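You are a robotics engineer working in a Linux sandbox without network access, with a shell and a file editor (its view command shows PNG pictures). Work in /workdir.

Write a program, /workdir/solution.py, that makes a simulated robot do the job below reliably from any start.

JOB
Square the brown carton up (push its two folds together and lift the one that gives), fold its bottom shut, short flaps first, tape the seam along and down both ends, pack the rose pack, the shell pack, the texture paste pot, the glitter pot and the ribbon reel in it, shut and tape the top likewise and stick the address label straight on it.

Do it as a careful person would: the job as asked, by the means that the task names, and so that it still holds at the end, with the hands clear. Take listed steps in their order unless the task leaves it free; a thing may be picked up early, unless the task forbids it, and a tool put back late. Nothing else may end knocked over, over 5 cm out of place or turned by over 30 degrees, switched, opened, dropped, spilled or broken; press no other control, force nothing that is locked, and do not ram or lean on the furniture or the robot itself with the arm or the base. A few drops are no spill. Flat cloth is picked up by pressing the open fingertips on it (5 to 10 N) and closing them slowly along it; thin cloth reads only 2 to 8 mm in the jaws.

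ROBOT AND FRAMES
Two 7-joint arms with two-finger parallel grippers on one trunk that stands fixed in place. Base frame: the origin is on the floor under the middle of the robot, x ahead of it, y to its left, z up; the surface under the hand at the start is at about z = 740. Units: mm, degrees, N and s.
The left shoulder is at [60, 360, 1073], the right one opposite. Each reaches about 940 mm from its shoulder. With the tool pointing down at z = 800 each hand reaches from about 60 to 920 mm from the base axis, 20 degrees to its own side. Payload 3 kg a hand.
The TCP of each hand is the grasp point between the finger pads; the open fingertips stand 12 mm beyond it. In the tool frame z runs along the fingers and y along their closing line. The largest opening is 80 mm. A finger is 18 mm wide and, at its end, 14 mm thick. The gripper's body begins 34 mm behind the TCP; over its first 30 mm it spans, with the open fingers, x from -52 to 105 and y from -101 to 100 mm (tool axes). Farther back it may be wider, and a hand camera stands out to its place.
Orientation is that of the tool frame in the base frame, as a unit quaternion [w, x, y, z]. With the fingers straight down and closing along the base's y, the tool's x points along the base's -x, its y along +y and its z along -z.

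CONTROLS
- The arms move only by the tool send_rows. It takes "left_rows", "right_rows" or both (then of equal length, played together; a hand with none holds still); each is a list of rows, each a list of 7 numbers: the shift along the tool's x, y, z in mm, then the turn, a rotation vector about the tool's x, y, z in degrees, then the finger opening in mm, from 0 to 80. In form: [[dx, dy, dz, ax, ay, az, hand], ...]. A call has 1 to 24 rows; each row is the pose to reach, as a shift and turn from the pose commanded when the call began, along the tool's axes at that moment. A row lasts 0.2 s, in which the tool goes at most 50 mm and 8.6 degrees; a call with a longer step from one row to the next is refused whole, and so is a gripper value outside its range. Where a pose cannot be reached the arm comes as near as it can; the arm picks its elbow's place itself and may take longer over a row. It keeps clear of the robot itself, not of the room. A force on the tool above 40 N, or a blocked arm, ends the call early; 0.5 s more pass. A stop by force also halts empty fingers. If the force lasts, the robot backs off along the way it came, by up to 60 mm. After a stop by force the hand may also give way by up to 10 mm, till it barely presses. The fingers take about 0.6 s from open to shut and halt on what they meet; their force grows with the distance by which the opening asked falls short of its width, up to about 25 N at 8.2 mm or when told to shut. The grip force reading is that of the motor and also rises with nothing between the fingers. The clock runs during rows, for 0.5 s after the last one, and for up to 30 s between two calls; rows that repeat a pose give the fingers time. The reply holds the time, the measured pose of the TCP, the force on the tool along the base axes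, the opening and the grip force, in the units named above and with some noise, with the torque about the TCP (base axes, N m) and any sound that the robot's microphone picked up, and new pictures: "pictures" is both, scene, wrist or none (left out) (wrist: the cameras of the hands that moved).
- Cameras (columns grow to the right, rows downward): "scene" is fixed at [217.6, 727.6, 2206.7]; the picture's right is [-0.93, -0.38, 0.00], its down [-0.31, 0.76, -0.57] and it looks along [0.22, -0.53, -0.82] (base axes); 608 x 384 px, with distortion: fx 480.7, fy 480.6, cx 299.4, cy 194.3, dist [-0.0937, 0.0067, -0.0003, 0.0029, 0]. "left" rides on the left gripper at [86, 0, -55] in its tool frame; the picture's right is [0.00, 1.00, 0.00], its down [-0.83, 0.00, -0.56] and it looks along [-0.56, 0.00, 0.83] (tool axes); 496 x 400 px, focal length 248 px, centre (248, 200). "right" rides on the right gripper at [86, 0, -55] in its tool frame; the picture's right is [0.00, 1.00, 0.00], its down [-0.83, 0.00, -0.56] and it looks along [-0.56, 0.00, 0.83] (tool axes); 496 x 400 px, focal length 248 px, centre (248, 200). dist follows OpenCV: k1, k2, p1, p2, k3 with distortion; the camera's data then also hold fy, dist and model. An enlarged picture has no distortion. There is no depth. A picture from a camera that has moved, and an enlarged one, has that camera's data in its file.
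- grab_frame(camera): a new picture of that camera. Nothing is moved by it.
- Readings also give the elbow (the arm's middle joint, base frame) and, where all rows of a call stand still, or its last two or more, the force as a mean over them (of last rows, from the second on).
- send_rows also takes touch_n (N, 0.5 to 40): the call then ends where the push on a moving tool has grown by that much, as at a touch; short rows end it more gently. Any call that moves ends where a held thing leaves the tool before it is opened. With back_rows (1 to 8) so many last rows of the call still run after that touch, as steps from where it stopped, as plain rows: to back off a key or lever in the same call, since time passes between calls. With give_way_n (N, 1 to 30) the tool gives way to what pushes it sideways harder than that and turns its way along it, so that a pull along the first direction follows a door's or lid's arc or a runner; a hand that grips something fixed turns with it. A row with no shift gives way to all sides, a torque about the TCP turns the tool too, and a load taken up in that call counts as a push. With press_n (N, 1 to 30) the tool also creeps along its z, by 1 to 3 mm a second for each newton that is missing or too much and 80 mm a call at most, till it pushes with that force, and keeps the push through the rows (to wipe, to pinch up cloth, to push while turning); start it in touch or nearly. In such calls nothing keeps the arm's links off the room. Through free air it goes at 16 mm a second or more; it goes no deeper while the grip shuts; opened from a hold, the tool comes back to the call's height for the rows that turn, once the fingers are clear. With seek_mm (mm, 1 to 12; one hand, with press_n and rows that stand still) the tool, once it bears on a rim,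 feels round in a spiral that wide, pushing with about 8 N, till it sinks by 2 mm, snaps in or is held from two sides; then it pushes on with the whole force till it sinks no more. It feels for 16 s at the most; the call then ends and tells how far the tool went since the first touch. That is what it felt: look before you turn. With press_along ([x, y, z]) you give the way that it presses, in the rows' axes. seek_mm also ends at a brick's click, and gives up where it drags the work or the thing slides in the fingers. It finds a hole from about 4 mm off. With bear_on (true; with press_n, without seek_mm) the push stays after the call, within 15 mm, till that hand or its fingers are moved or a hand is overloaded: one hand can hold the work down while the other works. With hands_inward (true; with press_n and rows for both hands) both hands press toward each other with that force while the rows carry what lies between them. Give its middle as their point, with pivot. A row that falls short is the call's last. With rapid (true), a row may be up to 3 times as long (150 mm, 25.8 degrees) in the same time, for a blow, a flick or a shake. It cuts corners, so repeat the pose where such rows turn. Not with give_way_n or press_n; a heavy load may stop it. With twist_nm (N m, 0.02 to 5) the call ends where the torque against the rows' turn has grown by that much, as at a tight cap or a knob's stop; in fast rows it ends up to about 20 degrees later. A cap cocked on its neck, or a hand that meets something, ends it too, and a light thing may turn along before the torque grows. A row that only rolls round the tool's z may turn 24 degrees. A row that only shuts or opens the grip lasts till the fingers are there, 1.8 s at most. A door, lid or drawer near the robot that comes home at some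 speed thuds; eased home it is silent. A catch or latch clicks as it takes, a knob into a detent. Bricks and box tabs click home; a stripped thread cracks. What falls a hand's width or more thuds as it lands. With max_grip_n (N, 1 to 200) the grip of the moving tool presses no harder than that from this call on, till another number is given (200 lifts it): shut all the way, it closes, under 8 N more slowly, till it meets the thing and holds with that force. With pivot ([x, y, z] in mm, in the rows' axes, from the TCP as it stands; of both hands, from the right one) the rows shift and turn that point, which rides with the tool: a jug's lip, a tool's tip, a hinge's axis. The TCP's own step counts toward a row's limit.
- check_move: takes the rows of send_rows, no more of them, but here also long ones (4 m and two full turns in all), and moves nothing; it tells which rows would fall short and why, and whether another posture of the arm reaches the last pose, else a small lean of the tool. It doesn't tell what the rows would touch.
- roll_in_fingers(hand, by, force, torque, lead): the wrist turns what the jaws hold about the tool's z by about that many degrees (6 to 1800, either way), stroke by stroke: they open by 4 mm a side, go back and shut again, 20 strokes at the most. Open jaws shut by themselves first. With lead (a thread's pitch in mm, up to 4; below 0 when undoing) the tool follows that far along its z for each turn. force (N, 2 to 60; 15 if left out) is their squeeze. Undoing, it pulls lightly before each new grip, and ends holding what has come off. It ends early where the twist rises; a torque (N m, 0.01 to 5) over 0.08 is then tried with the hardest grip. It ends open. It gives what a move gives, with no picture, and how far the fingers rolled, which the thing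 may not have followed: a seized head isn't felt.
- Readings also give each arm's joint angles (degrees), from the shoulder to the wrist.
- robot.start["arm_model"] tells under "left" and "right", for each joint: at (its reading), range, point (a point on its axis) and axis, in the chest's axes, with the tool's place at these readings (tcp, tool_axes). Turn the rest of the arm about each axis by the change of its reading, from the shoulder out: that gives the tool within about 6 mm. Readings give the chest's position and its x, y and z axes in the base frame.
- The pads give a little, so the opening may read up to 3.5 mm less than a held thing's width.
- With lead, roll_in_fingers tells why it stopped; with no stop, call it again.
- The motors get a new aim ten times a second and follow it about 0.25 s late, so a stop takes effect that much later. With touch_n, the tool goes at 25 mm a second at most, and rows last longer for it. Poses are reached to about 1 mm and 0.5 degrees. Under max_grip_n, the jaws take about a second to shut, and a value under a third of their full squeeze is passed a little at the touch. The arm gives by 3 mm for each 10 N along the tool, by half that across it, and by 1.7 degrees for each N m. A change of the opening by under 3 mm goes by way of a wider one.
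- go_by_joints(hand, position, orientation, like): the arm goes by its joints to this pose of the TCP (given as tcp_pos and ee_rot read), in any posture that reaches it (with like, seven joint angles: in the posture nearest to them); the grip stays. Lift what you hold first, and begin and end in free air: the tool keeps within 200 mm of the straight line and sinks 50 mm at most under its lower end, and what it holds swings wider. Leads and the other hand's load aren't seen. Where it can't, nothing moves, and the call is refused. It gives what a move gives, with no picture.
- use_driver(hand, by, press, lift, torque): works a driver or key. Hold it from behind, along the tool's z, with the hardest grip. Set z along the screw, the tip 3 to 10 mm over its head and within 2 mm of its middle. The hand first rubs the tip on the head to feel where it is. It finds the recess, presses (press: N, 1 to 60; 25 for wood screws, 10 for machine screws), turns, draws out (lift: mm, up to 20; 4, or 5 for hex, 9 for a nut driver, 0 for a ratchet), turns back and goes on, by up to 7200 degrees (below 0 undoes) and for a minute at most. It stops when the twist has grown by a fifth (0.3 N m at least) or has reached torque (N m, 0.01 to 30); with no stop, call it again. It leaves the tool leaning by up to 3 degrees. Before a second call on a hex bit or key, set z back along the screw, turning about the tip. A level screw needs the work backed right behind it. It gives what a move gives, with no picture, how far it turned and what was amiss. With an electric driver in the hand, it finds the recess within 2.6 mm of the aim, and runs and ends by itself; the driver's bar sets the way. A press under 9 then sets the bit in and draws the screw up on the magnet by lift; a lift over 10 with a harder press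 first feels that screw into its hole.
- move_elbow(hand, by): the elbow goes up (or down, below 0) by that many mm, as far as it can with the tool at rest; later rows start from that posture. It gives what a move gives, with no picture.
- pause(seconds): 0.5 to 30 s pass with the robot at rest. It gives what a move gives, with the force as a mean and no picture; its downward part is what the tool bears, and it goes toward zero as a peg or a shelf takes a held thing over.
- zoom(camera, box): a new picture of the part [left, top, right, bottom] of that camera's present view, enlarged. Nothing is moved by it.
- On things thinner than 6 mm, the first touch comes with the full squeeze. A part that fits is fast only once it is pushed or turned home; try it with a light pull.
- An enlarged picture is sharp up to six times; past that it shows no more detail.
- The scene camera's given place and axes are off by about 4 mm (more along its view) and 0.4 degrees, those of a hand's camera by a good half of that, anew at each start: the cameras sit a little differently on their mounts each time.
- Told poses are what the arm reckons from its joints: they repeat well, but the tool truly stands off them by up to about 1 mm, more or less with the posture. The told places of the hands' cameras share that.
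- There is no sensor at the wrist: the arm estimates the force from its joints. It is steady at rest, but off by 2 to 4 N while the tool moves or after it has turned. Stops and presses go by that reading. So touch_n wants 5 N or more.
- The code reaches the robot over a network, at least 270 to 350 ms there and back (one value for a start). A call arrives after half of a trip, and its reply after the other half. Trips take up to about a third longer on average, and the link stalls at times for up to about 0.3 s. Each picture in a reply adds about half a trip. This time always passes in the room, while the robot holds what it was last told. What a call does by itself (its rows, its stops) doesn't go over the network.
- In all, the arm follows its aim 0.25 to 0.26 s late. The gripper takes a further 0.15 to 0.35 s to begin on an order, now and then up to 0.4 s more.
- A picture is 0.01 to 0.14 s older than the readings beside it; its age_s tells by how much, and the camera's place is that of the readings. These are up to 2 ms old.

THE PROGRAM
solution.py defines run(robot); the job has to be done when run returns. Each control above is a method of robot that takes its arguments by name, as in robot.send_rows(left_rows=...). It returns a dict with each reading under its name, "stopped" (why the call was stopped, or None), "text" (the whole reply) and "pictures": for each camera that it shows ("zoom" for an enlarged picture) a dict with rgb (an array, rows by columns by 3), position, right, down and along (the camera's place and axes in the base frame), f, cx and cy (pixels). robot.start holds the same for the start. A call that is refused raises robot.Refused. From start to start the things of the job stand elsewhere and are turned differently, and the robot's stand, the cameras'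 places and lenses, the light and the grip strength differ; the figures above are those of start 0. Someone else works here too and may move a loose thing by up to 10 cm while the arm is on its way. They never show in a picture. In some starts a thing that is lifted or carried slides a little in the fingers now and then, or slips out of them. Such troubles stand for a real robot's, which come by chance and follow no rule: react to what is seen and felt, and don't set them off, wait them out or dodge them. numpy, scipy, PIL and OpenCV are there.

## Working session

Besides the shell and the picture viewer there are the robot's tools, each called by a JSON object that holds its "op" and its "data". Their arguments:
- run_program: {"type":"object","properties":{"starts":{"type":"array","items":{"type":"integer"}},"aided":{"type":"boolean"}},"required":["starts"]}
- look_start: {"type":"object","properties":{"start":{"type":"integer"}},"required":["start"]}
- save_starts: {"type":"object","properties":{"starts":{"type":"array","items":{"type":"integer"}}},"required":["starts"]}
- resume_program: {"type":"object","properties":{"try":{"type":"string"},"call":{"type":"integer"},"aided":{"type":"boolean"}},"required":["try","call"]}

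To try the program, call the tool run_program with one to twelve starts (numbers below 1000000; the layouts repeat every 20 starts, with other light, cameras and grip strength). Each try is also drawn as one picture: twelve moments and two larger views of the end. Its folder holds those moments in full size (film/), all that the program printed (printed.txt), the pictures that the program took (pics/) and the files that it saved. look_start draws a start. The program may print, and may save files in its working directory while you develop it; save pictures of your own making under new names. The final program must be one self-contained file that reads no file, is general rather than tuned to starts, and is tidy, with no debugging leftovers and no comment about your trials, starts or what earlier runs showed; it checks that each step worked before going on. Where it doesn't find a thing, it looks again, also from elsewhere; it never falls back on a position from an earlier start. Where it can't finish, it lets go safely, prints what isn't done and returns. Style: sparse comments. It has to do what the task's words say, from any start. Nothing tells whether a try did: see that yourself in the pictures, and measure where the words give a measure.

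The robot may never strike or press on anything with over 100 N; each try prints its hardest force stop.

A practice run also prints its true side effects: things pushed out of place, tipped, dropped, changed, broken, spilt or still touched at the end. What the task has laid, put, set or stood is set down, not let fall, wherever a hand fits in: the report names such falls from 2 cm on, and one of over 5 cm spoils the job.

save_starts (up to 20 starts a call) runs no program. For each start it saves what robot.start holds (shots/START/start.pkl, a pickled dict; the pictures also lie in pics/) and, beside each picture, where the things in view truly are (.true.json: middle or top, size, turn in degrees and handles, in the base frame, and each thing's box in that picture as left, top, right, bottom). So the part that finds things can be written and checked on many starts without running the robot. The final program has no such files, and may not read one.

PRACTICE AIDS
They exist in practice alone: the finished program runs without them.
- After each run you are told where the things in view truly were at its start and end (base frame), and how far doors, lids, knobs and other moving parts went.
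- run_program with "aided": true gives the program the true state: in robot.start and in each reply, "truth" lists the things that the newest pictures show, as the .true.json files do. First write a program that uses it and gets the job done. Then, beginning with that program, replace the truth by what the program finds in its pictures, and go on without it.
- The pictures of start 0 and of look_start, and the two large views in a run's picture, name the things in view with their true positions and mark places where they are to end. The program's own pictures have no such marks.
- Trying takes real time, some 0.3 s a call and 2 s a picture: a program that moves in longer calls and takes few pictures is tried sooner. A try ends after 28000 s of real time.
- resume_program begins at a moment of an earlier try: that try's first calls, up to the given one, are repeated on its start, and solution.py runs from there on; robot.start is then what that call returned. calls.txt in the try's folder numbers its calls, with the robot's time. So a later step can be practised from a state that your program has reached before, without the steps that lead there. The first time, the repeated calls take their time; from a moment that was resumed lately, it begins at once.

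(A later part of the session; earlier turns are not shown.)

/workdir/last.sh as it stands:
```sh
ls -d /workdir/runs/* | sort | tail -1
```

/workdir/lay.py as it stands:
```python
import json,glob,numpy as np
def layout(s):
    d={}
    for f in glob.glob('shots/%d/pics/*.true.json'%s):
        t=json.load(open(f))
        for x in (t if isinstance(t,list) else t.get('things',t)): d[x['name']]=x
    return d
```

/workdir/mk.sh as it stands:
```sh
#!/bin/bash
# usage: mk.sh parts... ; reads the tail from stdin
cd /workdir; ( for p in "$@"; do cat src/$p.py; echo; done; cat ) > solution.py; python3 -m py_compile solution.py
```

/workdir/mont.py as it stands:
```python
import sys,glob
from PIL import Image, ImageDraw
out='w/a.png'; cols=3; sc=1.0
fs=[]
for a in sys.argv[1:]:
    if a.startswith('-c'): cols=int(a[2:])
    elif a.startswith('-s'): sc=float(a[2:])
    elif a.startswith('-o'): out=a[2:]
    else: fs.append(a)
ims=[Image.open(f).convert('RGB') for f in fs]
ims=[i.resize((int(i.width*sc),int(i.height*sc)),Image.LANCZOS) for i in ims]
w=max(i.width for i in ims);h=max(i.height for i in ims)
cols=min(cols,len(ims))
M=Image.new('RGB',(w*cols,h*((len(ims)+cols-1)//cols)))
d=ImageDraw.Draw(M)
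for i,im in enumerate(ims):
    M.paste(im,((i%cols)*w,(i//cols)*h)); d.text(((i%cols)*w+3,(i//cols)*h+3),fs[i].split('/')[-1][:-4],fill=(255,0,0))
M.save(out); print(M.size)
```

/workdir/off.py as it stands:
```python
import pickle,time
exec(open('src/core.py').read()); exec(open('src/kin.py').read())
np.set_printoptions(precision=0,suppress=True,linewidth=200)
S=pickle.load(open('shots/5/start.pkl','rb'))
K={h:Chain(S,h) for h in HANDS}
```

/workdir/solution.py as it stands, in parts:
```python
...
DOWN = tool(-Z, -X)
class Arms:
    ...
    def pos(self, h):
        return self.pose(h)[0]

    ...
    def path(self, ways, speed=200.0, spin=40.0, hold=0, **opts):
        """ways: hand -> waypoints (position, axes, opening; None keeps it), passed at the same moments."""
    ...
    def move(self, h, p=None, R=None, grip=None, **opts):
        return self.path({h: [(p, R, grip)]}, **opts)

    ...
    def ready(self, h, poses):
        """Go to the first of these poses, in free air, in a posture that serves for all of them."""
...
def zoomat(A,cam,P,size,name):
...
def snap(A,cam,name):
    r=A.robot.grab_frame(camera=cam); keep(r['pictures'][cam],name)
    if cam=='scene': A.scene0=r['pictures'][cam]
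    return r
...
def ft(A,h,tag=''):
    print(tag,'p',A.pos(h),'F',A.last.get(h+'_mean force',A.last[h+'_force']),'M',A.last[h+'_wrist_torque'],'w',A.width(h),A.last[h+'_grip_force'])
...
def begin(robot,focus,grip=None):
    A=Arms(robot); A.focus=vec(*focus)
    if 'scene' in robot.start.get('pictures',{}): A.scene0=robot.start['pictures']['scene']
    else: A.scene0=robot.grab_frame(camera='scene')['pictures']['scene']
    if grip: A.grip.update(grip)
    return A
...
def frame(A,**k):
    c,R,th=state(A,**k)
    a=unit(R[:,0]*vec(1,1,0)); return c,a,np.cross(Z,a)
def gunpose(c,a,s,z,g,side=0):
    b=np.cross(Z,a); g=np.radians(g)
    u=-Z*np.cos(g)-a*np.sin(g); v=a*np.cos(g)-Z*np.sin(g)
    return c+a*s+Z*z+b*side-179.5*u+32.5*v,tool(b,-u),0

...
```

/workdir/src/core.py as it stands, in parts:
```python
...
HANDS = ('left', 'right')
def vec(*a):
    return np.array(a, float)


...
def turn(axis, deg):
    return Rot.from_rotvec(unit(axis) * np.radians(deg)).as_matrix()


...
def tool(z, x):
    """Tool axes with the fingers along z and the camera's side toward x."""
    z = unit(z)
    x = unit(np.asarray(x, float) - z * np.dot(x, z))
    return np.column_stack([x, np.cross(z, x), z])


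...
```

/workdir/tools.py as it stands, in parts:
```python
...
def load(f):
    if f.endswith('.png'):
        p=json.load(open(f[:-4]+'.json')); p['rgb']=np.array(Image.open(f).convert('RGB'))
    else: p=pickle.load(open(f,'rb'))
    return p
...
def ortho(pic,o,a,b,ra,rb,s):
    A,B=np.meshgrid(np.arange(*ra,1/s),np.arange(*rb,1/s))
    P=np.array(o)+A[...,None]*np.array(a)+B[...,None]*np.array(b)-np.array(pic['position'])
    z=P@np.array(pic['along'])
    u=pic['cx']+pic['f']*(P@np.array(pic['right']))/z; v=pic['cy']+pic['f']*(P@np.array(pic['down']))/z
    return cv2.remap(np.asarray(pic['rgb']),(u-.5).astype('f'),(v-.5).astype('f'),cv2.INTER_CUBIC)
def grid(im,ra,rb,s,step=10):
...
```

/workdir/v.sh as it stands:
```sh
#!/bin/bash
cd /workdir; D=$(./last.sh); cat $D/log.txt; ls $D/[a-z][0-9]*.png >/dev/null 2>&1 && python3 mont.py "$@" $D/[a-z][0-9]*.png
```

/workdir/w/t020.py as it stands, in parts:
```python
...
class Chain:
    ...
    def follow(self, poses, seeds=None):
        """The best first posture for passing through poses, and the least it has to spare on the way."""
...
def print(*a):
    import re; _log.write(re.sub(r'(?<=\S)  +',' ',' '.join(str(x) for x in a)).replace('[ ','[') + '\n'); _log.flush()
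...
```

View /workdir/w/a.png

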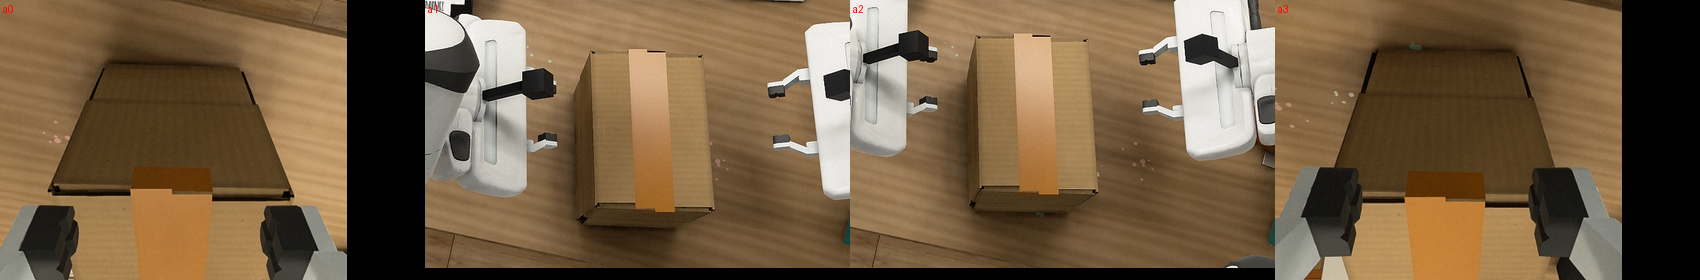

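```bash
cd /workdir; python3 - <<'E'
from tools import *
p=load('runs/029_start5/a0.pkl'); az=np.radians(11.7); a=np.array([np.cos(az),np.sin(az),0]); b=np.cross([0,0,1],a)
c=np.array([510.5,-292.9,861.1])
im=ortho(p,c-a*103.5+[0,0,52.5],-b,[0,0,-1],(-90,90),(-20,120),3)
Image.fromarray(grid(im,(-90,90),(-20,120),3)).save('w/a.png')
E
cat > w/t.py <<'E'
exec(open('off.py').read())
def P(h,a,p,e,half,ps,up):
    n=e*(1 if h=='left' else -1); ps=np.radians(ps); Q=turn(-e,a)
    R=Q@tool(n*np.cos(ps)-Z*np.sin(ps),Z*up)
    return p-n*half-R@vec(9*up,0,12),R
for ps,up in ((27,1),(45,-1)):
  for x,y in ((520,-280),(520,-200),(620,-280),(620,-200)):
    s=''
    for az in (15,0,-15,-30):
      e=turn(Z,az)@-Y; s+=' | %d'%az
      for a0 in (-45,-60):
        s+=' %s'%[int(K[h].follow([P(h,a0+d,vec(x,y,850),e,74,ps,up) for d in (0,45,90)])[1]) for h in HANDS]
    print(ps,x,y,s)
E
python3 w/t.py
```

```text
27 520 -280  | 15 [-17, 35] [-22, 38] | 0 [21, 37] [14, 36] | -15 [22, 26] [27, 25] | -30 [3, 16] [13, 15]
27 520 -200  | 15 [-6, 38] [-9, 41] | 0 [25, 33] [21, 32] | -15 [29, 22] [33, 21] | -30 [17, 17] [22, 17]
27 620 -280  | 15 [2, 20] [-7, 25] | 0 [18, 31] [23, 34] | -15 [-3, 40] [9, 40] | -30 [-40, 32] [-23, 30]
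27 620 -200  | 15 [8, 24] [3, 28] | 0 [24, 34] [26, 37] | -15 [14, 39] [19, 38] | -30 [-36, 31] [-22, 25]
45 520 -280  | 15 [15, 25] [14, 22] | 0 [9, 20] [-18, 18] | -15 [15, 12] [5, 6] | -30 [-31, 7] [3, -7]
45 520 -200  | 15 [6, 27] [4, 19] | 0 [8, 18] [-19, 12] | -15 [23, 13] [7, 3] | -30 [5, 0] [15, -22]
45 620 -280  | 15 [15, 18] [8, 21] | 0 [12, 26] [-6, 15] | -15 [-43, 18] [-7, 9] | -30 [-81, 16] [-43, 1]
45 620 -200  | 15 [7, 21] [-3, 18] | 0 [20, 27] [-4, 18] | -15 [-6, 20] [12, 7] | -30 [-56, 10] [-20, -18]
```

View /workdir/w/a.png

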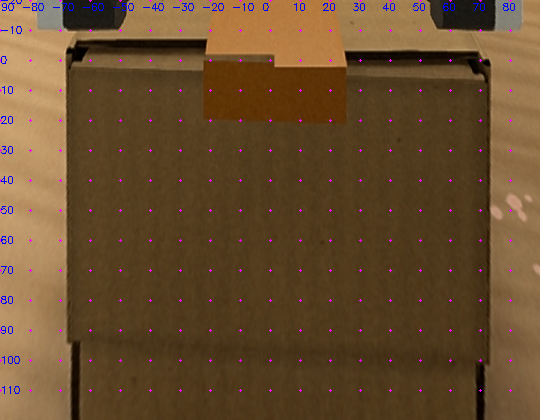

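```bash
cd /workdir; cp solution.py w/t029.py; ./mk.sh core kin dbg <<'E'
def run(robot):
    A=begin(robot,(507,-298,880),{'left':60,'right':0})
    c,a,b=frame(A); h='right'
    G=lambda *k:gunpose(c,a,*k)
    A.aim[h]=gunpose(vec(509.2,-294.1,861.2),turn(Z,10.6)@X,-112,-5,-52)[:2]
    def go(tag,*ws):
        why=A.path({h:[G(*w) for w in ws]},speed=50,spin=20,hold=2); ft(A,h,tag)
    snap(A,h,'a0')
    for z in (-15,-25,-34): go('down',(-111,z,-52))
    for g in (-45,-42,-39,-36): go('cut%d'%g,(-112,-34,g))
    go('away',(-140,-30,-40),(-140,130,-30))
    A.move('left',A.pos('left')+Z*100+b*50)
    A.move('left',c+b*250+Z*250,DOWN)
    u=turn(Z,-9)@X; g=vec(502,-633,769)+56*u; R=tool(-Z,-u)
    A.move('right',A.pos('right')+vec(120,-150,0))
    A.ready('right',[(g+Z*250,R),(g,R)])
    A.move('right',g+Z*25,speed=150); A.move('right',g-Z*5,touch_n=7); A.move('right',grip=60,hold=2); A.move('right',g+Z*250)
    c,a,b=frame(A)
    for s in (-1,1):
        R=tool(-Z,turn(Z,-10*(s>0))@a*s); p=c+s*a*160+Z*130
        A.move('right',A.pos(h)+Z*80); A.ready('right',[(p+Z*80,R)]); A.move('right',p); zoomat(A,'right',c+s*a*100,200,'a%d'%(2+s))
E
```

```text
(no output)
```

{"op": "resume_program", "data": {"try": "028_start5", "call": 137, "aided": true}}

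```text
start 5: the program ran to its end; ended at 314 s after 27 calls; force stops 0; side effects: none; picture: runs/030_start5/film.png
truly, at the start (base frame, mm): rose pack middle [539.0, 110.0, 761.0], turned 93.0 degrees; brown carton inside top [452.0, -285.0, 813.0], turned -84.0 degrees; shell pack middle [532.0, 230.0, 759.0], turned 93.0 degrees; texture paste pot middle [450.0, 86.0, 766.0], turned 93.0 degrees; glitter pot middle [446.0, 166.0, 765.0], turned 93.0 degrees; ribbon reel middle [441.0, 246.0, 759.0], turned 93.0 degrees; address label middle [682.0, 38.0, 815.0], turned -81.0 degrees; brown carton back top flap middle [596.0, -412.0, 751.0], turned to 0.0 degrees (shut 90.0, open 0.0); brown carton back wall middle [510.0, -420.0, 751.0], turned to 178.0 degrees (shut 90.0, open 0.0); label feeder middle [720.0, 44.0, 777.0], turned -81.0 degrees; brown carton back bottom flap middle [424.0, -428.0, 751.0], turned to 0.0 degrees (shut 90.0, open 0.0); brown carton front top flap middle [583.0, -272.0, 742.0], turned to 0.0 degrees (shut 90.0, open 0.0); brown carton left top flap middle [576.0, -243.0, 748.0], turned to 0.0 degrees (shut 90.0, open 0.0); brown carton left wall middle [494.0, -251.0, 748.0], turned to 2.0 degrees (shut 90.0, open 0.0); teal tape gun middle [597.0, -630.0, 769.0], turned -9.0 degrees; brown carton front bottom flap middle [411.0, -289.0, 742.0], turned to 0.0 degrees (shut 90.0, open 0.0)
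truly, at the end (base frame, mm): brown carton middle [540.0, -354.0, 861.0], turned 18.0 degrees; rose pack middle [539.0, 110.0, 761.0], turned 93.0 degrees; brown carton inside top [518.0, -286.0, 906.0], turned 18.0 degrees; shell pack middle [532.0, 230.0, 759.0], turned 93.0 degrees; texture paste pot middle [450.0, 86.0, 766.0], turned 93.0 degrees; glitter pot middle [446.0, 166.0, 765.0], turned 93.0 degrees; ribbon reel middle [441.0, 246.0, 759.0], turned 93.0 degrees; address label middle [682.0, 38.0, 815.0], turned -81.0 degrees; brown carton right bottom flap middle [583.0, -264.0, 908.0], turned to 89.9 degrees (shut 90.0, open 0.0); brown carton right wall middle [617.0, -254.0, 861.0], turned to 88.1 degrees (shut 90.0, open 0.0); brown carton back bottom flap middle [511.0, -250.0, 912.0], turned to 90.2 degrees (shut 90.0, open 0.0); brown carton front bottom flap middle [529.0, -320.0, 912.0], turned to 90.2 degrees (shut 90.0, open 0.0); brown carton back wall middle [500.0, -216.0, 861.0], turned to 91.9 degrees (shut 90.0, open 0.0); brown carton right top flap middle [617.0, -254.0, 779.0], turned to -0.0 degrees (shut 90.0, open 0.0); brown carton left bottom flap middle [457.0, -306.0, 908.0], turned to 89.9 degrees (shut 90.0, open 0.0); carton leaflet middle [875.0, -301.0, 873.0], turned -80.0 degrees
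truly, parts that move: brown carton back top flap turns from 90 (shut) to 0 (open) degrees: 0 at the start, -0.3 to 1.6 on the way, 0.4 at the end; brown carton back wall turns from 90 (shut) to 0 (open) degrees: 178 at the start, 91.9 to 178 on the way, 91.9 at the end; brown carton back bottom flap turns from 90 (shut) to 0 (open) degrees: 0 at the start, -1.5 to 90.3 on the way, 90.2 at the end; brown carton front top flap turns from 90 (shut) to 0 (open) degrees: 0 at the start, 0 to 2.2 on the way, 0.9 at the end; brown carton left top flap turns from 90 (shut) to 0 (open) degrees: 0 at the start, 0 to 0 on the way, 0 at the end; brown carton left wall turns from 90 (shut) to 0 (open) degrees: 2 at the start, 2 to 88.1 on the way, 88.1 at the end; brown carton front bottom flap turns from 90 (shut) to 0 (open) degrees: 0 at the start, -1.5 to 90.3 on the way, 90.2 at the end; brown carton left bottom flap turns from 90 (shut) to 0 (open) degrees: 54.9 at the start, 54.9 to 98.9 on the way, 89.9 at the end
```

```bash
cd /workdir; ./v.sh -c4 -s0.8
```

```text
    carton [508. -294.3 861.1] az 10.6 bottom dir [0. 0. 100.] th 88 kb=90 lb=90 rb=90 fb=90
down p [278.2 -336.4 984.9] F [-5.36, 3.75, -0.03] M [-0.92, 0.49, -0.47] w 21.9 29.4
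down p [278. -336.9 974.7] F [-3.53, 3.22, 0.73] M [-1.03, 0.41, -0.36] w 21.9 28.6
down p [278.1 -336.3 965.8] F [-3.57, 3.69, 0.41] M [-0.93, 0.46, -0.32] w 21.9 29.4
cut-45 p [293.6 -333.7 980.1] F [-7.94, 0.72, 0.92] M [-1.01, 0.4, -0.74] w 21.9 29.5
cut-42 p [300.3 -332.7 986.1] F [-11.4, -0.04, 3.15] M [-1.02, 0.44, -0.57] w 21.9 29.2
cut-39 p [307.7 -331.1 990.7] F [-15.48, -0.77, 5.18] M [-0.97, 0.51, -0.37] w 21.9 29.3
cut-36 p [316.7 -329.9 995. ] F [-13.43, -1.25, 6.72] M [-1.08, 0.41, -0.34] w 21.9 29.2
   note: heard: snap
away p [310. -331.2 1165.4] F [-3.04, 3.11, -0.58] M [-1.03, 0.09, -0.58] w 21.9 29.9
    carton [520. -285.1 861.1] az 17.7 bottom dir [0. 0. 100.] th 88 kb=90 lb=90 rb=90 fb=90
(1188, 320)
```

View /workdir/w/a.png

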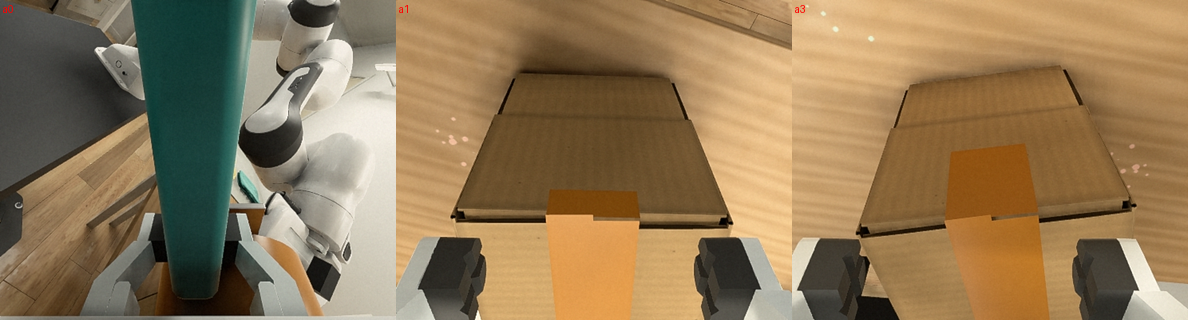

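```bash
cd /workdir; python3 - <<'E'
from tools import *
p=load('runs/026_start5/b2.pkl'); az=np.radians(-9); u=np.array([np.cos(az),np.sin(az),0]); v=np.cross([0,0,1],u)
ims=[]
for z in (797,745):
    im=ortho(p,np.array([502,-633,z]),u,-v,(40,270),(-100,70),3)
    ims.append(grid(im,(40,270),(-100,70),3))
Image.fromarray(np.hstack(ims)).save('w/a.png'); print(p['position'])
E
```

```text
[ 570.4 -607.9 1109.3]
```

View /workdir/w/a.png

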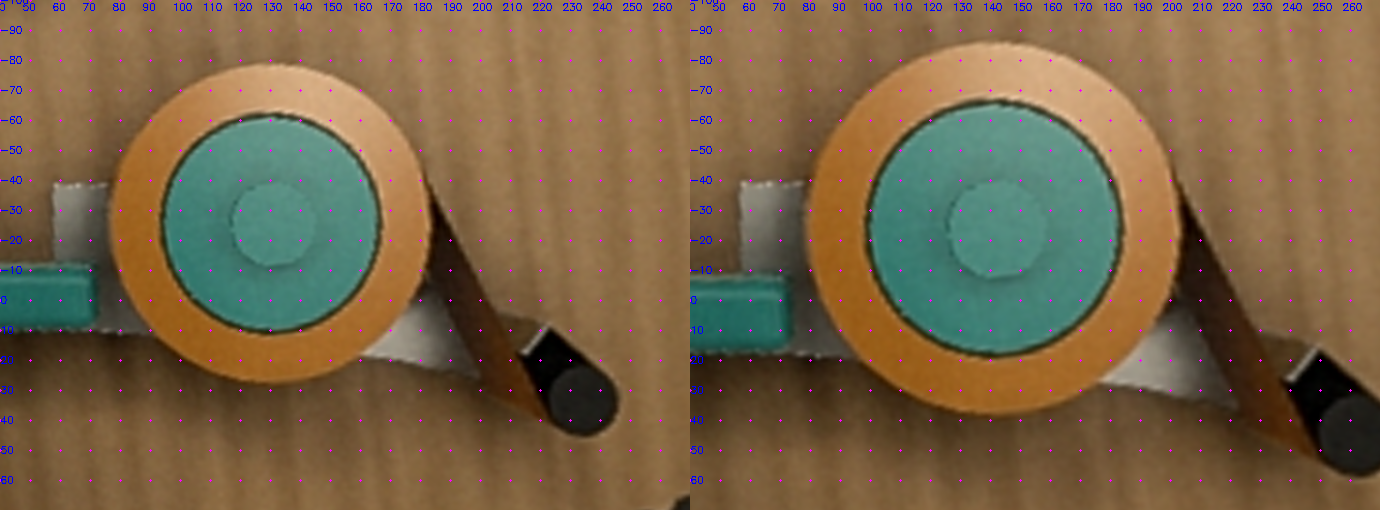

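```bash
cd /workdir; cat > w/tail.py <<'E'
def run(robot):
    A=begin(robot,(507,-298,880),{'left':60,'right':0})
    c,a,b=frame(A); h='right'
    G=lambda *k:gunpose(c,a,*k)
    A.aim[h]=gunpose(vec(509.2,-294.1,861.2),turn(Z,10.6)@X,-102,61.4,-45)[:2]
    def go(tag,*ws):
        why=A.path({h:[G(*w) for w in ws]},speed=50,spin=20,hold=2); ft(A,h,tag)
    go('corner',*[(-102-r*np.sin(t),50.5+r*np.cos(t),g) for t,r,g in ((.4,11,-48),(.8,10,-50),(1.2,9,GA),(1.57,8,GA))])
    for z in (35,20,5,-10,-25): go('down%d'%z,(AA,z,GA))
    for g in (-50,-46,-42,-38): go('cut%d'%g,(-112,-25,g))
    go('away',(-140,-20,-40)); go('up',(-140,130,-30))
    A.move('right',A.pos('right')+vec(120,-250,0))
    A.move('left',A.pos('left')+Z*130)
    c,a,b=frame(A)
    R=tool(-Z,-a); p=c-a*160+Z*130
    A.ready('left',[(p+Z*50,R)]); A.move('left',p); r=zoomat(A,'left',c-a*100,200,'s')
    pickle.dump((c,a,b),open('c.pkl','wb'))
E
(echo "GA=-58;AA=-109"; cat w/tail.py) | ./mk.sh core kin dbg
cat > w/tv.py <<'E'
from tools import *
import subprocess
D=subprocess.check_output('./last.sh').decode().strip(); print(open(D+'/log.txt').read())
p=load(D+'/s.pkl'); c,a,b=pickle.load(open(D+'/c.pkl','rb'))
im=ortho(p,c-a*103.5+[0,0,52.5],-b,[0,0,-1],(-90,90),(-20,120),2)
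Image.fromarray(grid(im,(-90,90),(-20,120),2,20)).save('w/a.png')
E
```

```text
(no output)
```

{"op": "resume_program", "data": {"try": "028_start5", "call": 130, "aided": true}}

```text
start 5: the program ran to its end; ended at 288 s after 20 calls; force stops 0; side effects: ck gun is still touched; picture: runs/031_start5/film.png
truly, at the start (base frame, mm): rose pack middle [539.0, 110.0, 761.0], turned 93.0 degrees; brown carton inside top [452.0, -285.0, 813.0], turned -84.0 degrees; shell pack middle [532.0, 230.0, 759.0], turned 93.0 degrees; texture paste pot middle [450.0, 86.0, 766.0], turned 93.0 degrees; glitter pot middle [446.0, 166.0, 765.0], turned 93.0 degrees; ribbon reel middle [441.0, 246.0, 759.0], turned 93.0 degrees; address label middle [682.0, 38.0, 815.0], turned -81.0 degrees; brown carton back top flap middle [596.0, -412.0, 751.0], turned to 0.0 degrees (shut 90.0, open 0.0); brown carton back wall middle [510.0, -420.0, 751.0], turned to 178.0 degrees (shut 90.0, open 0.0); label feeder middle [720.0, 44.0, 777.0], turned -81.0 degrees; brown carton back bottom flap middle [424.0, -428.0, 751.0], turned to 0.0 degrees (shut 90.0, open 0.0); brown carton front top flap middle [583.0, -272.0, 742.0], turned to 0.0 degrees (shut 90.0, open 0.0); brown carton left top flap middle [576.0, -243.0, 748.0], turned to 0.0 degrees (shut 90.0, open 0.0); brown carton left wall middle [494.0, -251.0, 748.0], turned to 2.0 degrees (shut 90.0, open 0.0); teal tape gun middle [597.0, -630.0, 769.0], turned -9.0 degrees; brown carton front bottom flap middle [411.0, -289.0, 742.0], turned to 0.0 degrees (shut 90.0, open 0.0)
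truly, at the end (base frame, mm): brown carton middle [539.0, -357.0, 861.0], turned 17.0 degrees; rose pack middle [539.0, 110.0, 761.0], turned 93.0 degrees; brown carton inside top [518.0, -288.0, 906.0], turned 17.0 degrees; shell pack middle [532.0, 230.0, 759.0], turned 93.0 degrees; texture paste pot middle [450.0, 86.0, 766.0], turned 93.0 degrees; glitter pot middle [446.0, 166.0, 765.0], turned 93.0 degrees; ribbon reel middle [441.0, 246.0, 759.0], turned 93.0 degrees; address label middle [682.0, 38.0, 815.0], turned -81.0 degrees; teal tape gun middle [464.0, -578.0, 1141.0], turned 14.0 degrees; brown carton left bottom flap middle [457.0, -308.0, 908.0], turned to 89.9 degrees (shut 90.0, open 0.0); brown carton left wall middle [422.0, -317.0, 861.0], turned to 88.1 degrees (shut 90.0, open 0.0); brown carton front bottom flap middle [528.0, -323.0, 912.0], turned to 90.2 degrees (shut 90.0, open 0.0); brown carton back bottom flap middle [511.0, -252.0, 912.0], turned to 90.2 degrees (shut 90.0, open 0.0); brown carton back wall middle [501.0, -218.0, 861.0], turned to 91.9 degrees (shut 90.0, open 0.0); brown carton left top flap middle [422.0, -317.0, 779.0], turned to 0.0 degrees (shut 90.0, open 0.0); brown carton right bottom flap middle [583.0, -267.0, 908.0], turned to 89.9 degrees (shut 90.0, open 0.0)
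truly, parts that move: brown carton back top flap turns from 90 (shut) to 0 (open) degrees: 0 at the start, -0.3 to 1.6 on the way, -0.3 at the end; brown carton back wall turns from 90 (shut) to 0 (open) degrees: 178 at the start, 91.9 to 178 on the way, 91.9 at the end; brown carton back bottom flap turns from 90 (shut) to 0 (open) degrees: 0 at the start, -1.5 to 90.3 on the way, 90.2 at the end; brown carton front top flap turns from 90 (shut) to 0 (open) degrees: 0 at the start, 0 to 2.2 on the way, 2.1 at the end; brown carton left top flap turns from 90 (shut) to 0 (open) degrees: 0 at the start, 0 to 0 on the way, 0 at the end; brown carton left wall turns from 90 (shut) to 0 (open) degrees: 2 at the start, 2 to 88.1 on the way, 88.1 at the end; brown carton front bottom flap turns from 90 (shut) to 0 (open) degrees: 0 at the start, -1.5 to 90.3 on the way, 90.2 at the end; brown carton left bottom flap turns from 90 (shut) to 0 (open) degrees: 54.9 at the start, 54.9 to 98.9 on the way, 89.9 at the end
```

```bash
cd /workdir; PYTHONPATH=. python3 w/tv.py
```

```text
Traceback (most recent call last):
  File "/workdir/w/tv.py", line 1, in <module>
    from tools import *
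  File "/workdir/tools.py", line 1, in <module>
    import pickle,numpy as np,cv2,json
ModuleNotFoundError: No module named 'cv2'
```

View /workdir/w/a.png

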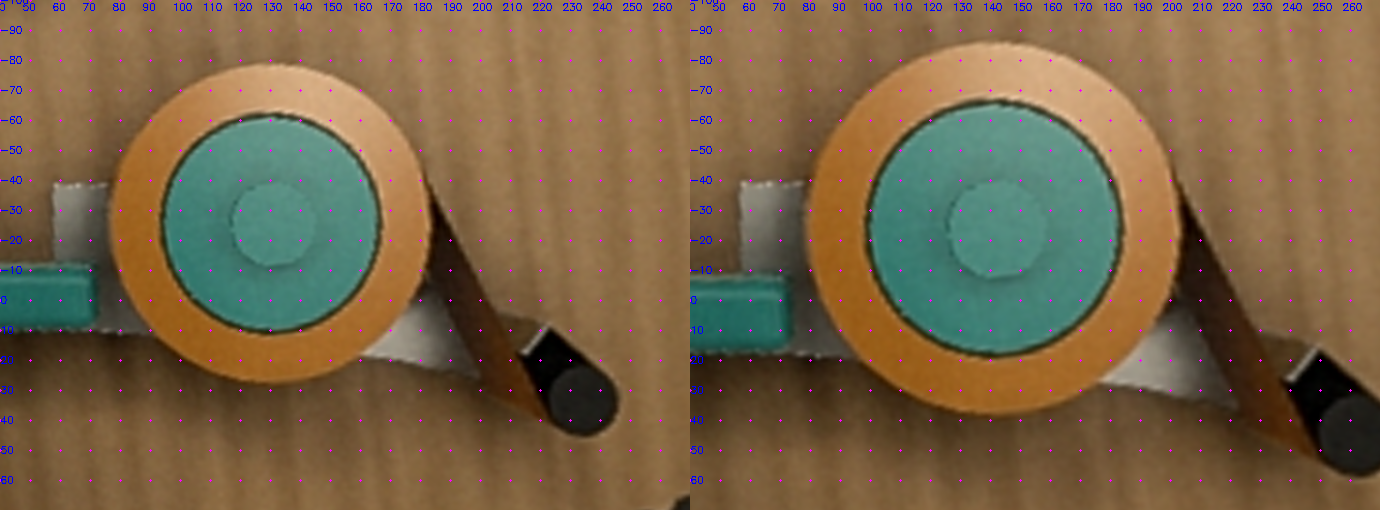

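```bash
cd /workdir; python3 - < w/tv.py
```

```text
Traceback (most recent call last):
  File "<stdin>", line 3, in <module>
OSError: [Errno 8] Exec format error: './last.sh'
```

View /workdir/w/a.png

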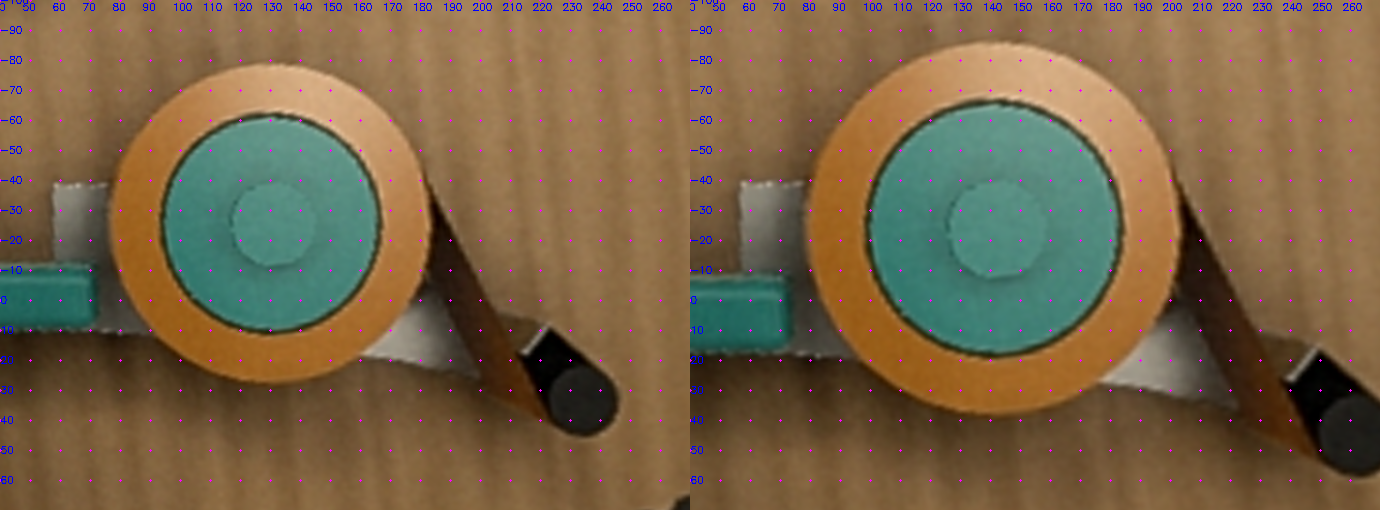

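```bash
cd /workdir; sed -i '1i #!/bin/bash' last.sh; rm w/a.png; python3 - < w/tv.py 2>&1 | tail -22
```

```text
    carton [508. -295.1 861.1] az 10.7 bottom dir [0. 0. 100.] th 88 kb=90 lb=90 rb=90 fb=90
corner p [264.2 -340.2 1040.3] F [-9.16, 1.32, 13.96] M [-0.83, -0.59, -0.45] w 21.9 29.1
down35 p [263.9 -340.4 1025.6] F [-15.32, -0.68, 20.02] M [-0.83, -0.81, -0.36] w 23.4 28.8
down20 p [267.7 -340.4 1006.6] F [-1.66, 3.86, 0.43] M [-0.9, 0.26, -0.36] w 22.5 28.5
down5 p [267.3 -340.4 991.8] F [-0.36, 2.62, -0.32] M [-0.92, 0.2, -0.27] w 22.5 28.2
down-10 p [267.1 -339.9 977. ] F [-2.01, 2.93, -0.46] M [-0.88, 0.15, -0.41] w 22.5 28.4
down-25 p [267.6 -339.3 961.9] F [-0.83, 2.71, 0.89] M [-1.01, 0.23, -0.3] w 22.5 28.6
cut-50 p [282.5 -337.4 979.1] F [-2.26, 3.7, -2.87] M [-0.75, 0.23, -0.6] w 22.5 29.2
cut-46 p [292.4 -335.7 987.3] F [-1.13, 2.63, -1.14] M [-0.92, 0.18, -0.45] w 22.5 29.4
cut-42 p [302.7 -333.3 994. ] F [-1.0, 2.35, -1.72] M [-0.86, 0.12, -0.48] w 22.5 29.4
cut-38 p [313.2 -331.9 1000.3] F [-1.37, 3.95, -2.28] M [-0.83, 0.09, -0.42] w 22.5 29.4
away p [281.1 -337.5 1002.3] F [0.46, 2.31, -1.75] M [-0.75, 0.18, -0.22] w 22.5 29.5
up p [309.8 -332.3 1165.4] F [-1.9, 3.22, -0.33] M [-1.07, -0.03, -0.45] w 21.9 28.4
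   note: heard: snap
    carton [519.8 -287.5 861.1] az 17.0 bottom dir [0. 0. 100.] th 88 kb=90 lb=90 rb=90 fb=90
```

View /workdir/w/a.png

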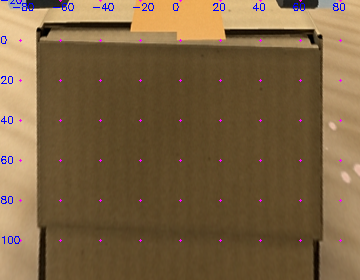

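```bash
cd /workdir; python3 - <<'E'
s=open('w/tail.py').read()
i=s.index("    go('corner'"); j=s.index("    go('away'")
s=s[:i]+'''    A.move('left',A.pos('left')-Z*3,hold=2); ft(A,'left')
    arc=lambda t,r,g:(-102-r*np.sin(t),50.5+r*np.cos(t),g)
    go('c1',arc(.2,15,-48),arc(.8,15,-55),arc(.8,9,-55))
    go('c2',arc(.8,15,-55),arc(1.2,16,GA),(-117,50,GA),(-117,43,GA),(AA,43,GA))
    for z in range(33,-30,-10): go('down%d'%z,(-116,z+10,GA),(-116,z,GA),(AA,z,GA))
    for g in (-50,-46,-42,-38): go('cut%d'%g,(-112,-27,g))
'''+s[j:]
open('w/tail.py','w').write(s)
E
(echo "GA=-58;AA=-110"; cat w/tail.py) | ./mk.sh core kin dbg
```

```text
(no output)
```

{"op": "resume_program", "data": {"try": "028_start5", "call": 130, "aided": true}}

```text
start 5: the program ran to its end; ended at 296 s after 24 calls; force stops 0; side effects: ck gun is still touched; picture: runs/032_start5/film.png
truly, at the start (base frame, mm): rose pack middle [539.0, 110.0, 761.0], turned 93.0 degrees; brown carton inside top [452.0, -285.0, 813.0], turned -84.0 degrees; shell pack middle [532.0, 230.0, 759.0], turned 93.0 degrees; texture paste pot middle [450.0, 86.0, 766.0], turned 93.0 degrees; glitter pot middle [446.0, 166.0, 765.0], turned 93.0 degrees; ribbon reel middle [441.0, 246.0, 759.0], turned 93.0 degrees; address label middle [682.0, 38.0, 815.0], turned -81.0 degrees; brown carton back top flap middle [596.0, -412.0, 751.0], turned to 0.0 degrees (shut 90.0, open 0.0); brown carton back wall middle [510.0, -420.0, 751.0], turned to 178.0 degrees (shut 90.0, open 0.0); label feeder middle [720.0, 44.0, 777.0], turned -81.0 degrees; brown carton back bottom flap middle [424.0, -428.0, 751.0], turned to 0.0 degrees (shut 90.0, open 0.0); brown carton front top flap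 middle [583.0, -272.0, 742.0], turned to 0.0 degrees (shut 90.0, open 0.0); brown carton left top flap middle [576.0, -243.0, 748.0], turned to 0.0 degrees (shut 90.0, open 0.0); brown carton left wall middle [494.0, -251.0, 748.0], turned to 2.0 degrees (shut 90.0, open 0.0); teal tape gun middle [597.0, -630.0, 769.0], turned -9.0 degrees; brown carton front bottom flap middle [411.0, -289.0, 742.0], turned to 0.0 degrees (shut 90.0, open 0.0)
truly, at the end (base frame, mm): brown carton middle [527.0, -363.0, 861.0], turned 13.0 degrees; rose pack middle [539.0, 110.0, 761.0], turned 93.0 degrees; brown carton inside top [511.0, -293.0, 906.0], turned 13.0 degrees; shell pack middle [532.0, 230.0, 759.0], turned 93.0 degrees; texture paste pot middle [450.0, 86.0, 766.0], turned 93.0 degrees; glitter pot middle [446.0, 166.0, 765.0], turned 93.0 degrees; ribbon reel middle [441.0, 246.0, 759.0], turned 93.0 degrees; address label middle [682.0, 38.0, 815.0], turned -81.0 degrees; teal tape gun middle [465.0, -577.0, 1139.0], turned 15.0 degrees; brown carton left bottom flap middle [449.0, -308.0, 908.0], turned to 89.9 degrees (shut 90.0, open 0.0); brown carton left wall middle [414.0, -315.0, 861.0], turned to 88.1 degrees (shut 90.0, open 0.0); brown carton front bottom flap middle [519.0, -328.0, 912.0], turned to 90.2 degrees (shut 90.0, open 0.0); brown carton back bottom flap middle [507.0, -257.0, 912.0], turned to 90.2 degrees (shut 90.0, open 0.0); brown carton left top flap middle [414.0, -315.0, 779.0], turned to 0.0 degrees (shut 90.0, open 0.0); brown carton back wall middle [499.0, -222.0, 861.0], turned to 91.9 degrees (shut 90.0, open 0.0); brown carton right bottom flap middle [577.0, -276.0, 908.0], turned to 89.9 degrees (shut 90.0, open 0.0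)
truly, parts that move: brown carton back top flap turns from 90 (shut) to 0 (open) degrees: 0 at the start, -1.6 to 0 on the way, -0 at the end; brown carton back wall turns from 90 (shut) to 0 (open) degrees: 178 at the start, 91.9 to 178 on the way, 91.9 at the end; brown carton back bottom flap turns from 90 (shut) to 0 (open) degrees: 0 at the start, 0 to 90.3 on the way, 90.2 at the end; brown carton front top flap turns from 90 (shut) to 0 (open) degrees: 0 at the start, 0 to 0.8 on the way, 0.8 at the end; brown carton left top flap turns from 90 (shut) to 0 (open) degrees: 0 at the start, 0 to 0 on the way, 0 at the end; brown carton left wall turns from 90 (shut) to 0 (open) degrees: 2 at the start, 2 to 88.1 on the way, 88.1 at the end; brown carton front bottom flap turns from 90 (shut) to 0 (open) degrees: 0 at the start, 0 to 90.3 on the way, 90.2 at the end; brown carton left bottom flap turns from 90 (shut) to 0 (open) degrees: 90 at the start, 89.9 to 90 on the way, 89.9 at the end
```

```bash
cd /workdir; rm w/a.png; python3 - < w/tv.py 2>&1 | tail -24
```

```text
    carton [508. -295.1 861.3] az 10.7 bottom dir [0. 0. 100.] th 88 kb=90 lb=90 rb=90 fb=90
 p [498.9 -237.9 928.2] F [-1.18, 2.37, 15.01] M [-0.12, 0.18, 0.28] w 60.0 0.1
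c1 p [273.8 -338.8 1050.8] F [-2.94, 1.29, 4.59] M [-1.07, 0.19, -0.17] w 21.9 28.6
   note: heard: rip
c2 p [265.6 -340.7 1029. ] F [-8.28, 2.48, 0.17] M [-0.98, 0.82, -0.59] w 21.9 29.4
   note: heard: rip
down33 p [265.3 -340.3 1019.3] F [-6.9, 2.18, -0.62] M [-1.06, 0.71, -0.53] w 21.9 29.3
down23 p [265.4 -340.8 1009.5] F [-7.14, 1.65, 0.01] M [-1.03, 0.74, -0.54] w 21.9 28.7
   note: heard: rip
down13 p [265.1 -340.2 999.7] F [-5.98, 0.41, 0.97] M [-1.13, 0.71, -0.59] w 21.9 28.8
down3 p [265.4 -340.1 989.3] F [-6.6, 1.33, 0.18] M [-1.06, 0.7, -0.54] w 21.9 28.7
down-7 p [265.2 -339.6 978.9] F [-5.93, 1.11, 0.66] M [-1.16, 0.61, -0.56] w 21.9 29.4
down-17 p [265. -340.2 969.5] F [-5.64, 1.14, -0.55] M [-1.03, 0.58, -0.48] w 21.9 29.4
down-27 p [265. -340.6 958.9] F [-5.45, 0.63, 2.48] M [-1.27, 0.53, -0.46] w 22.2 29.4
cut-50 p [282.4 -337. 976.9] F [-2.89, 2.0, 0.1] M [-1.0, 0.11, -0.64] w 22.2 29.5
cut-46 p [290.7 -335.6 984.8] F [-8.43, 0.87, 1.84] M [-1.09, 0.24, -0.8] w 21.9 28.4
cut-42 p [300.8 -334. 993. ] F [-12.96, -0.03, 3.9] M [-1.36, 0.5, -0.77] w 22.2 29.2
cut-38 p [310.9 -331.7 999.2] F [-14.23, -1.89, 5.21] M [-1.24, 0.42, -0.85] w 21.9 28.8
away p [281. -337.6 1002.5] F [0.58, 3.14, -1.1] M [-0.81, 0.15, -0.27] w 21.9 29.6
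   note: heard: snap
up p [310.2 -332.6 1164.7] F [-0.66, 3.82, -0.67] M [-0.91, 0.11, -0.39] w 21.9 29.0
    carton [513. -292.3 861.2] az 13.0 bottom dir [0. 0. 100.] th 88 kb=90 lb=90 rb=90 fb=90
```

View /workdir/w/a.png

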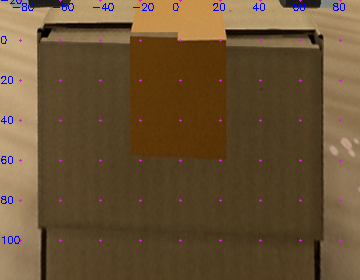

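```bash
cd /workdir; python3 - <<'E'
from tools import *
from lay import layout
ims=[]
for s in (0,7,14):
    ims.append(np.hstack([np.asarray(load('sv/%s_%d.pkl'%(k,s))['rgb']) for k in ('a0','a1','b0')]))
Image.fromarray(np.vstack(ims)).save('w/a.png')
L=layout(5)
for k in ('teal tape gun','carton leaflet','address label','label feeder','order board','rose pack'): print({a:b for a,b in L.get(k,{}).items() if a!='box'})
print(set(k for s in range(20) for k in layout(s) if 'brown' not in k)); print(load('sv/a0_0.pkl').keys())
E
```

```text
{'name': 'teal tape gun', 'centre': [597.0, -630.0, 769.0], 'size': [307.0, 125.0, 58.0], 'yaw': -9.0, 'tilt': 0, 'foot_top_z': [740.0, 798.0], 'handles': [[502.0, -633.0, 769.0]]}
{}
{'name': 'address label', 'centre': [682.0, 38.0, 815.0], 'size': [60.0, 90.0, 0.0], 'yaw': -81.0, 'tilt': 0, 'foot_top_z': [814.0, 816.0]}
{'name': 'label feeder', 'centre': [720.0, 44.0, 777.0], 'size': [120.0, 118.0, 75.0], 'yaw': -81.0, 'tilt': 0, 'foot_top_z': [740.0, 815.0]}
{}
{'name': 'rose pack', 'centre': [539.0, 110.0, 761.0], 'size': [80.0, 50.0, 30.0], 'yaw': 93.0, 'tilt': 0, 'foot_top_z': [746.0, 776.0]}
{'glitter pot', 'carton leaflet', 'rose pack', 'order board', 'teal tape gun', 'label feeder', 'shell pack', 'texture paste pot', 'address label', 'ribbon reel'}
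dict_keys(['position', 'right', 'down', 'along', 'f', 'cx', 'cy', 'age_s', 'rgb'])
```

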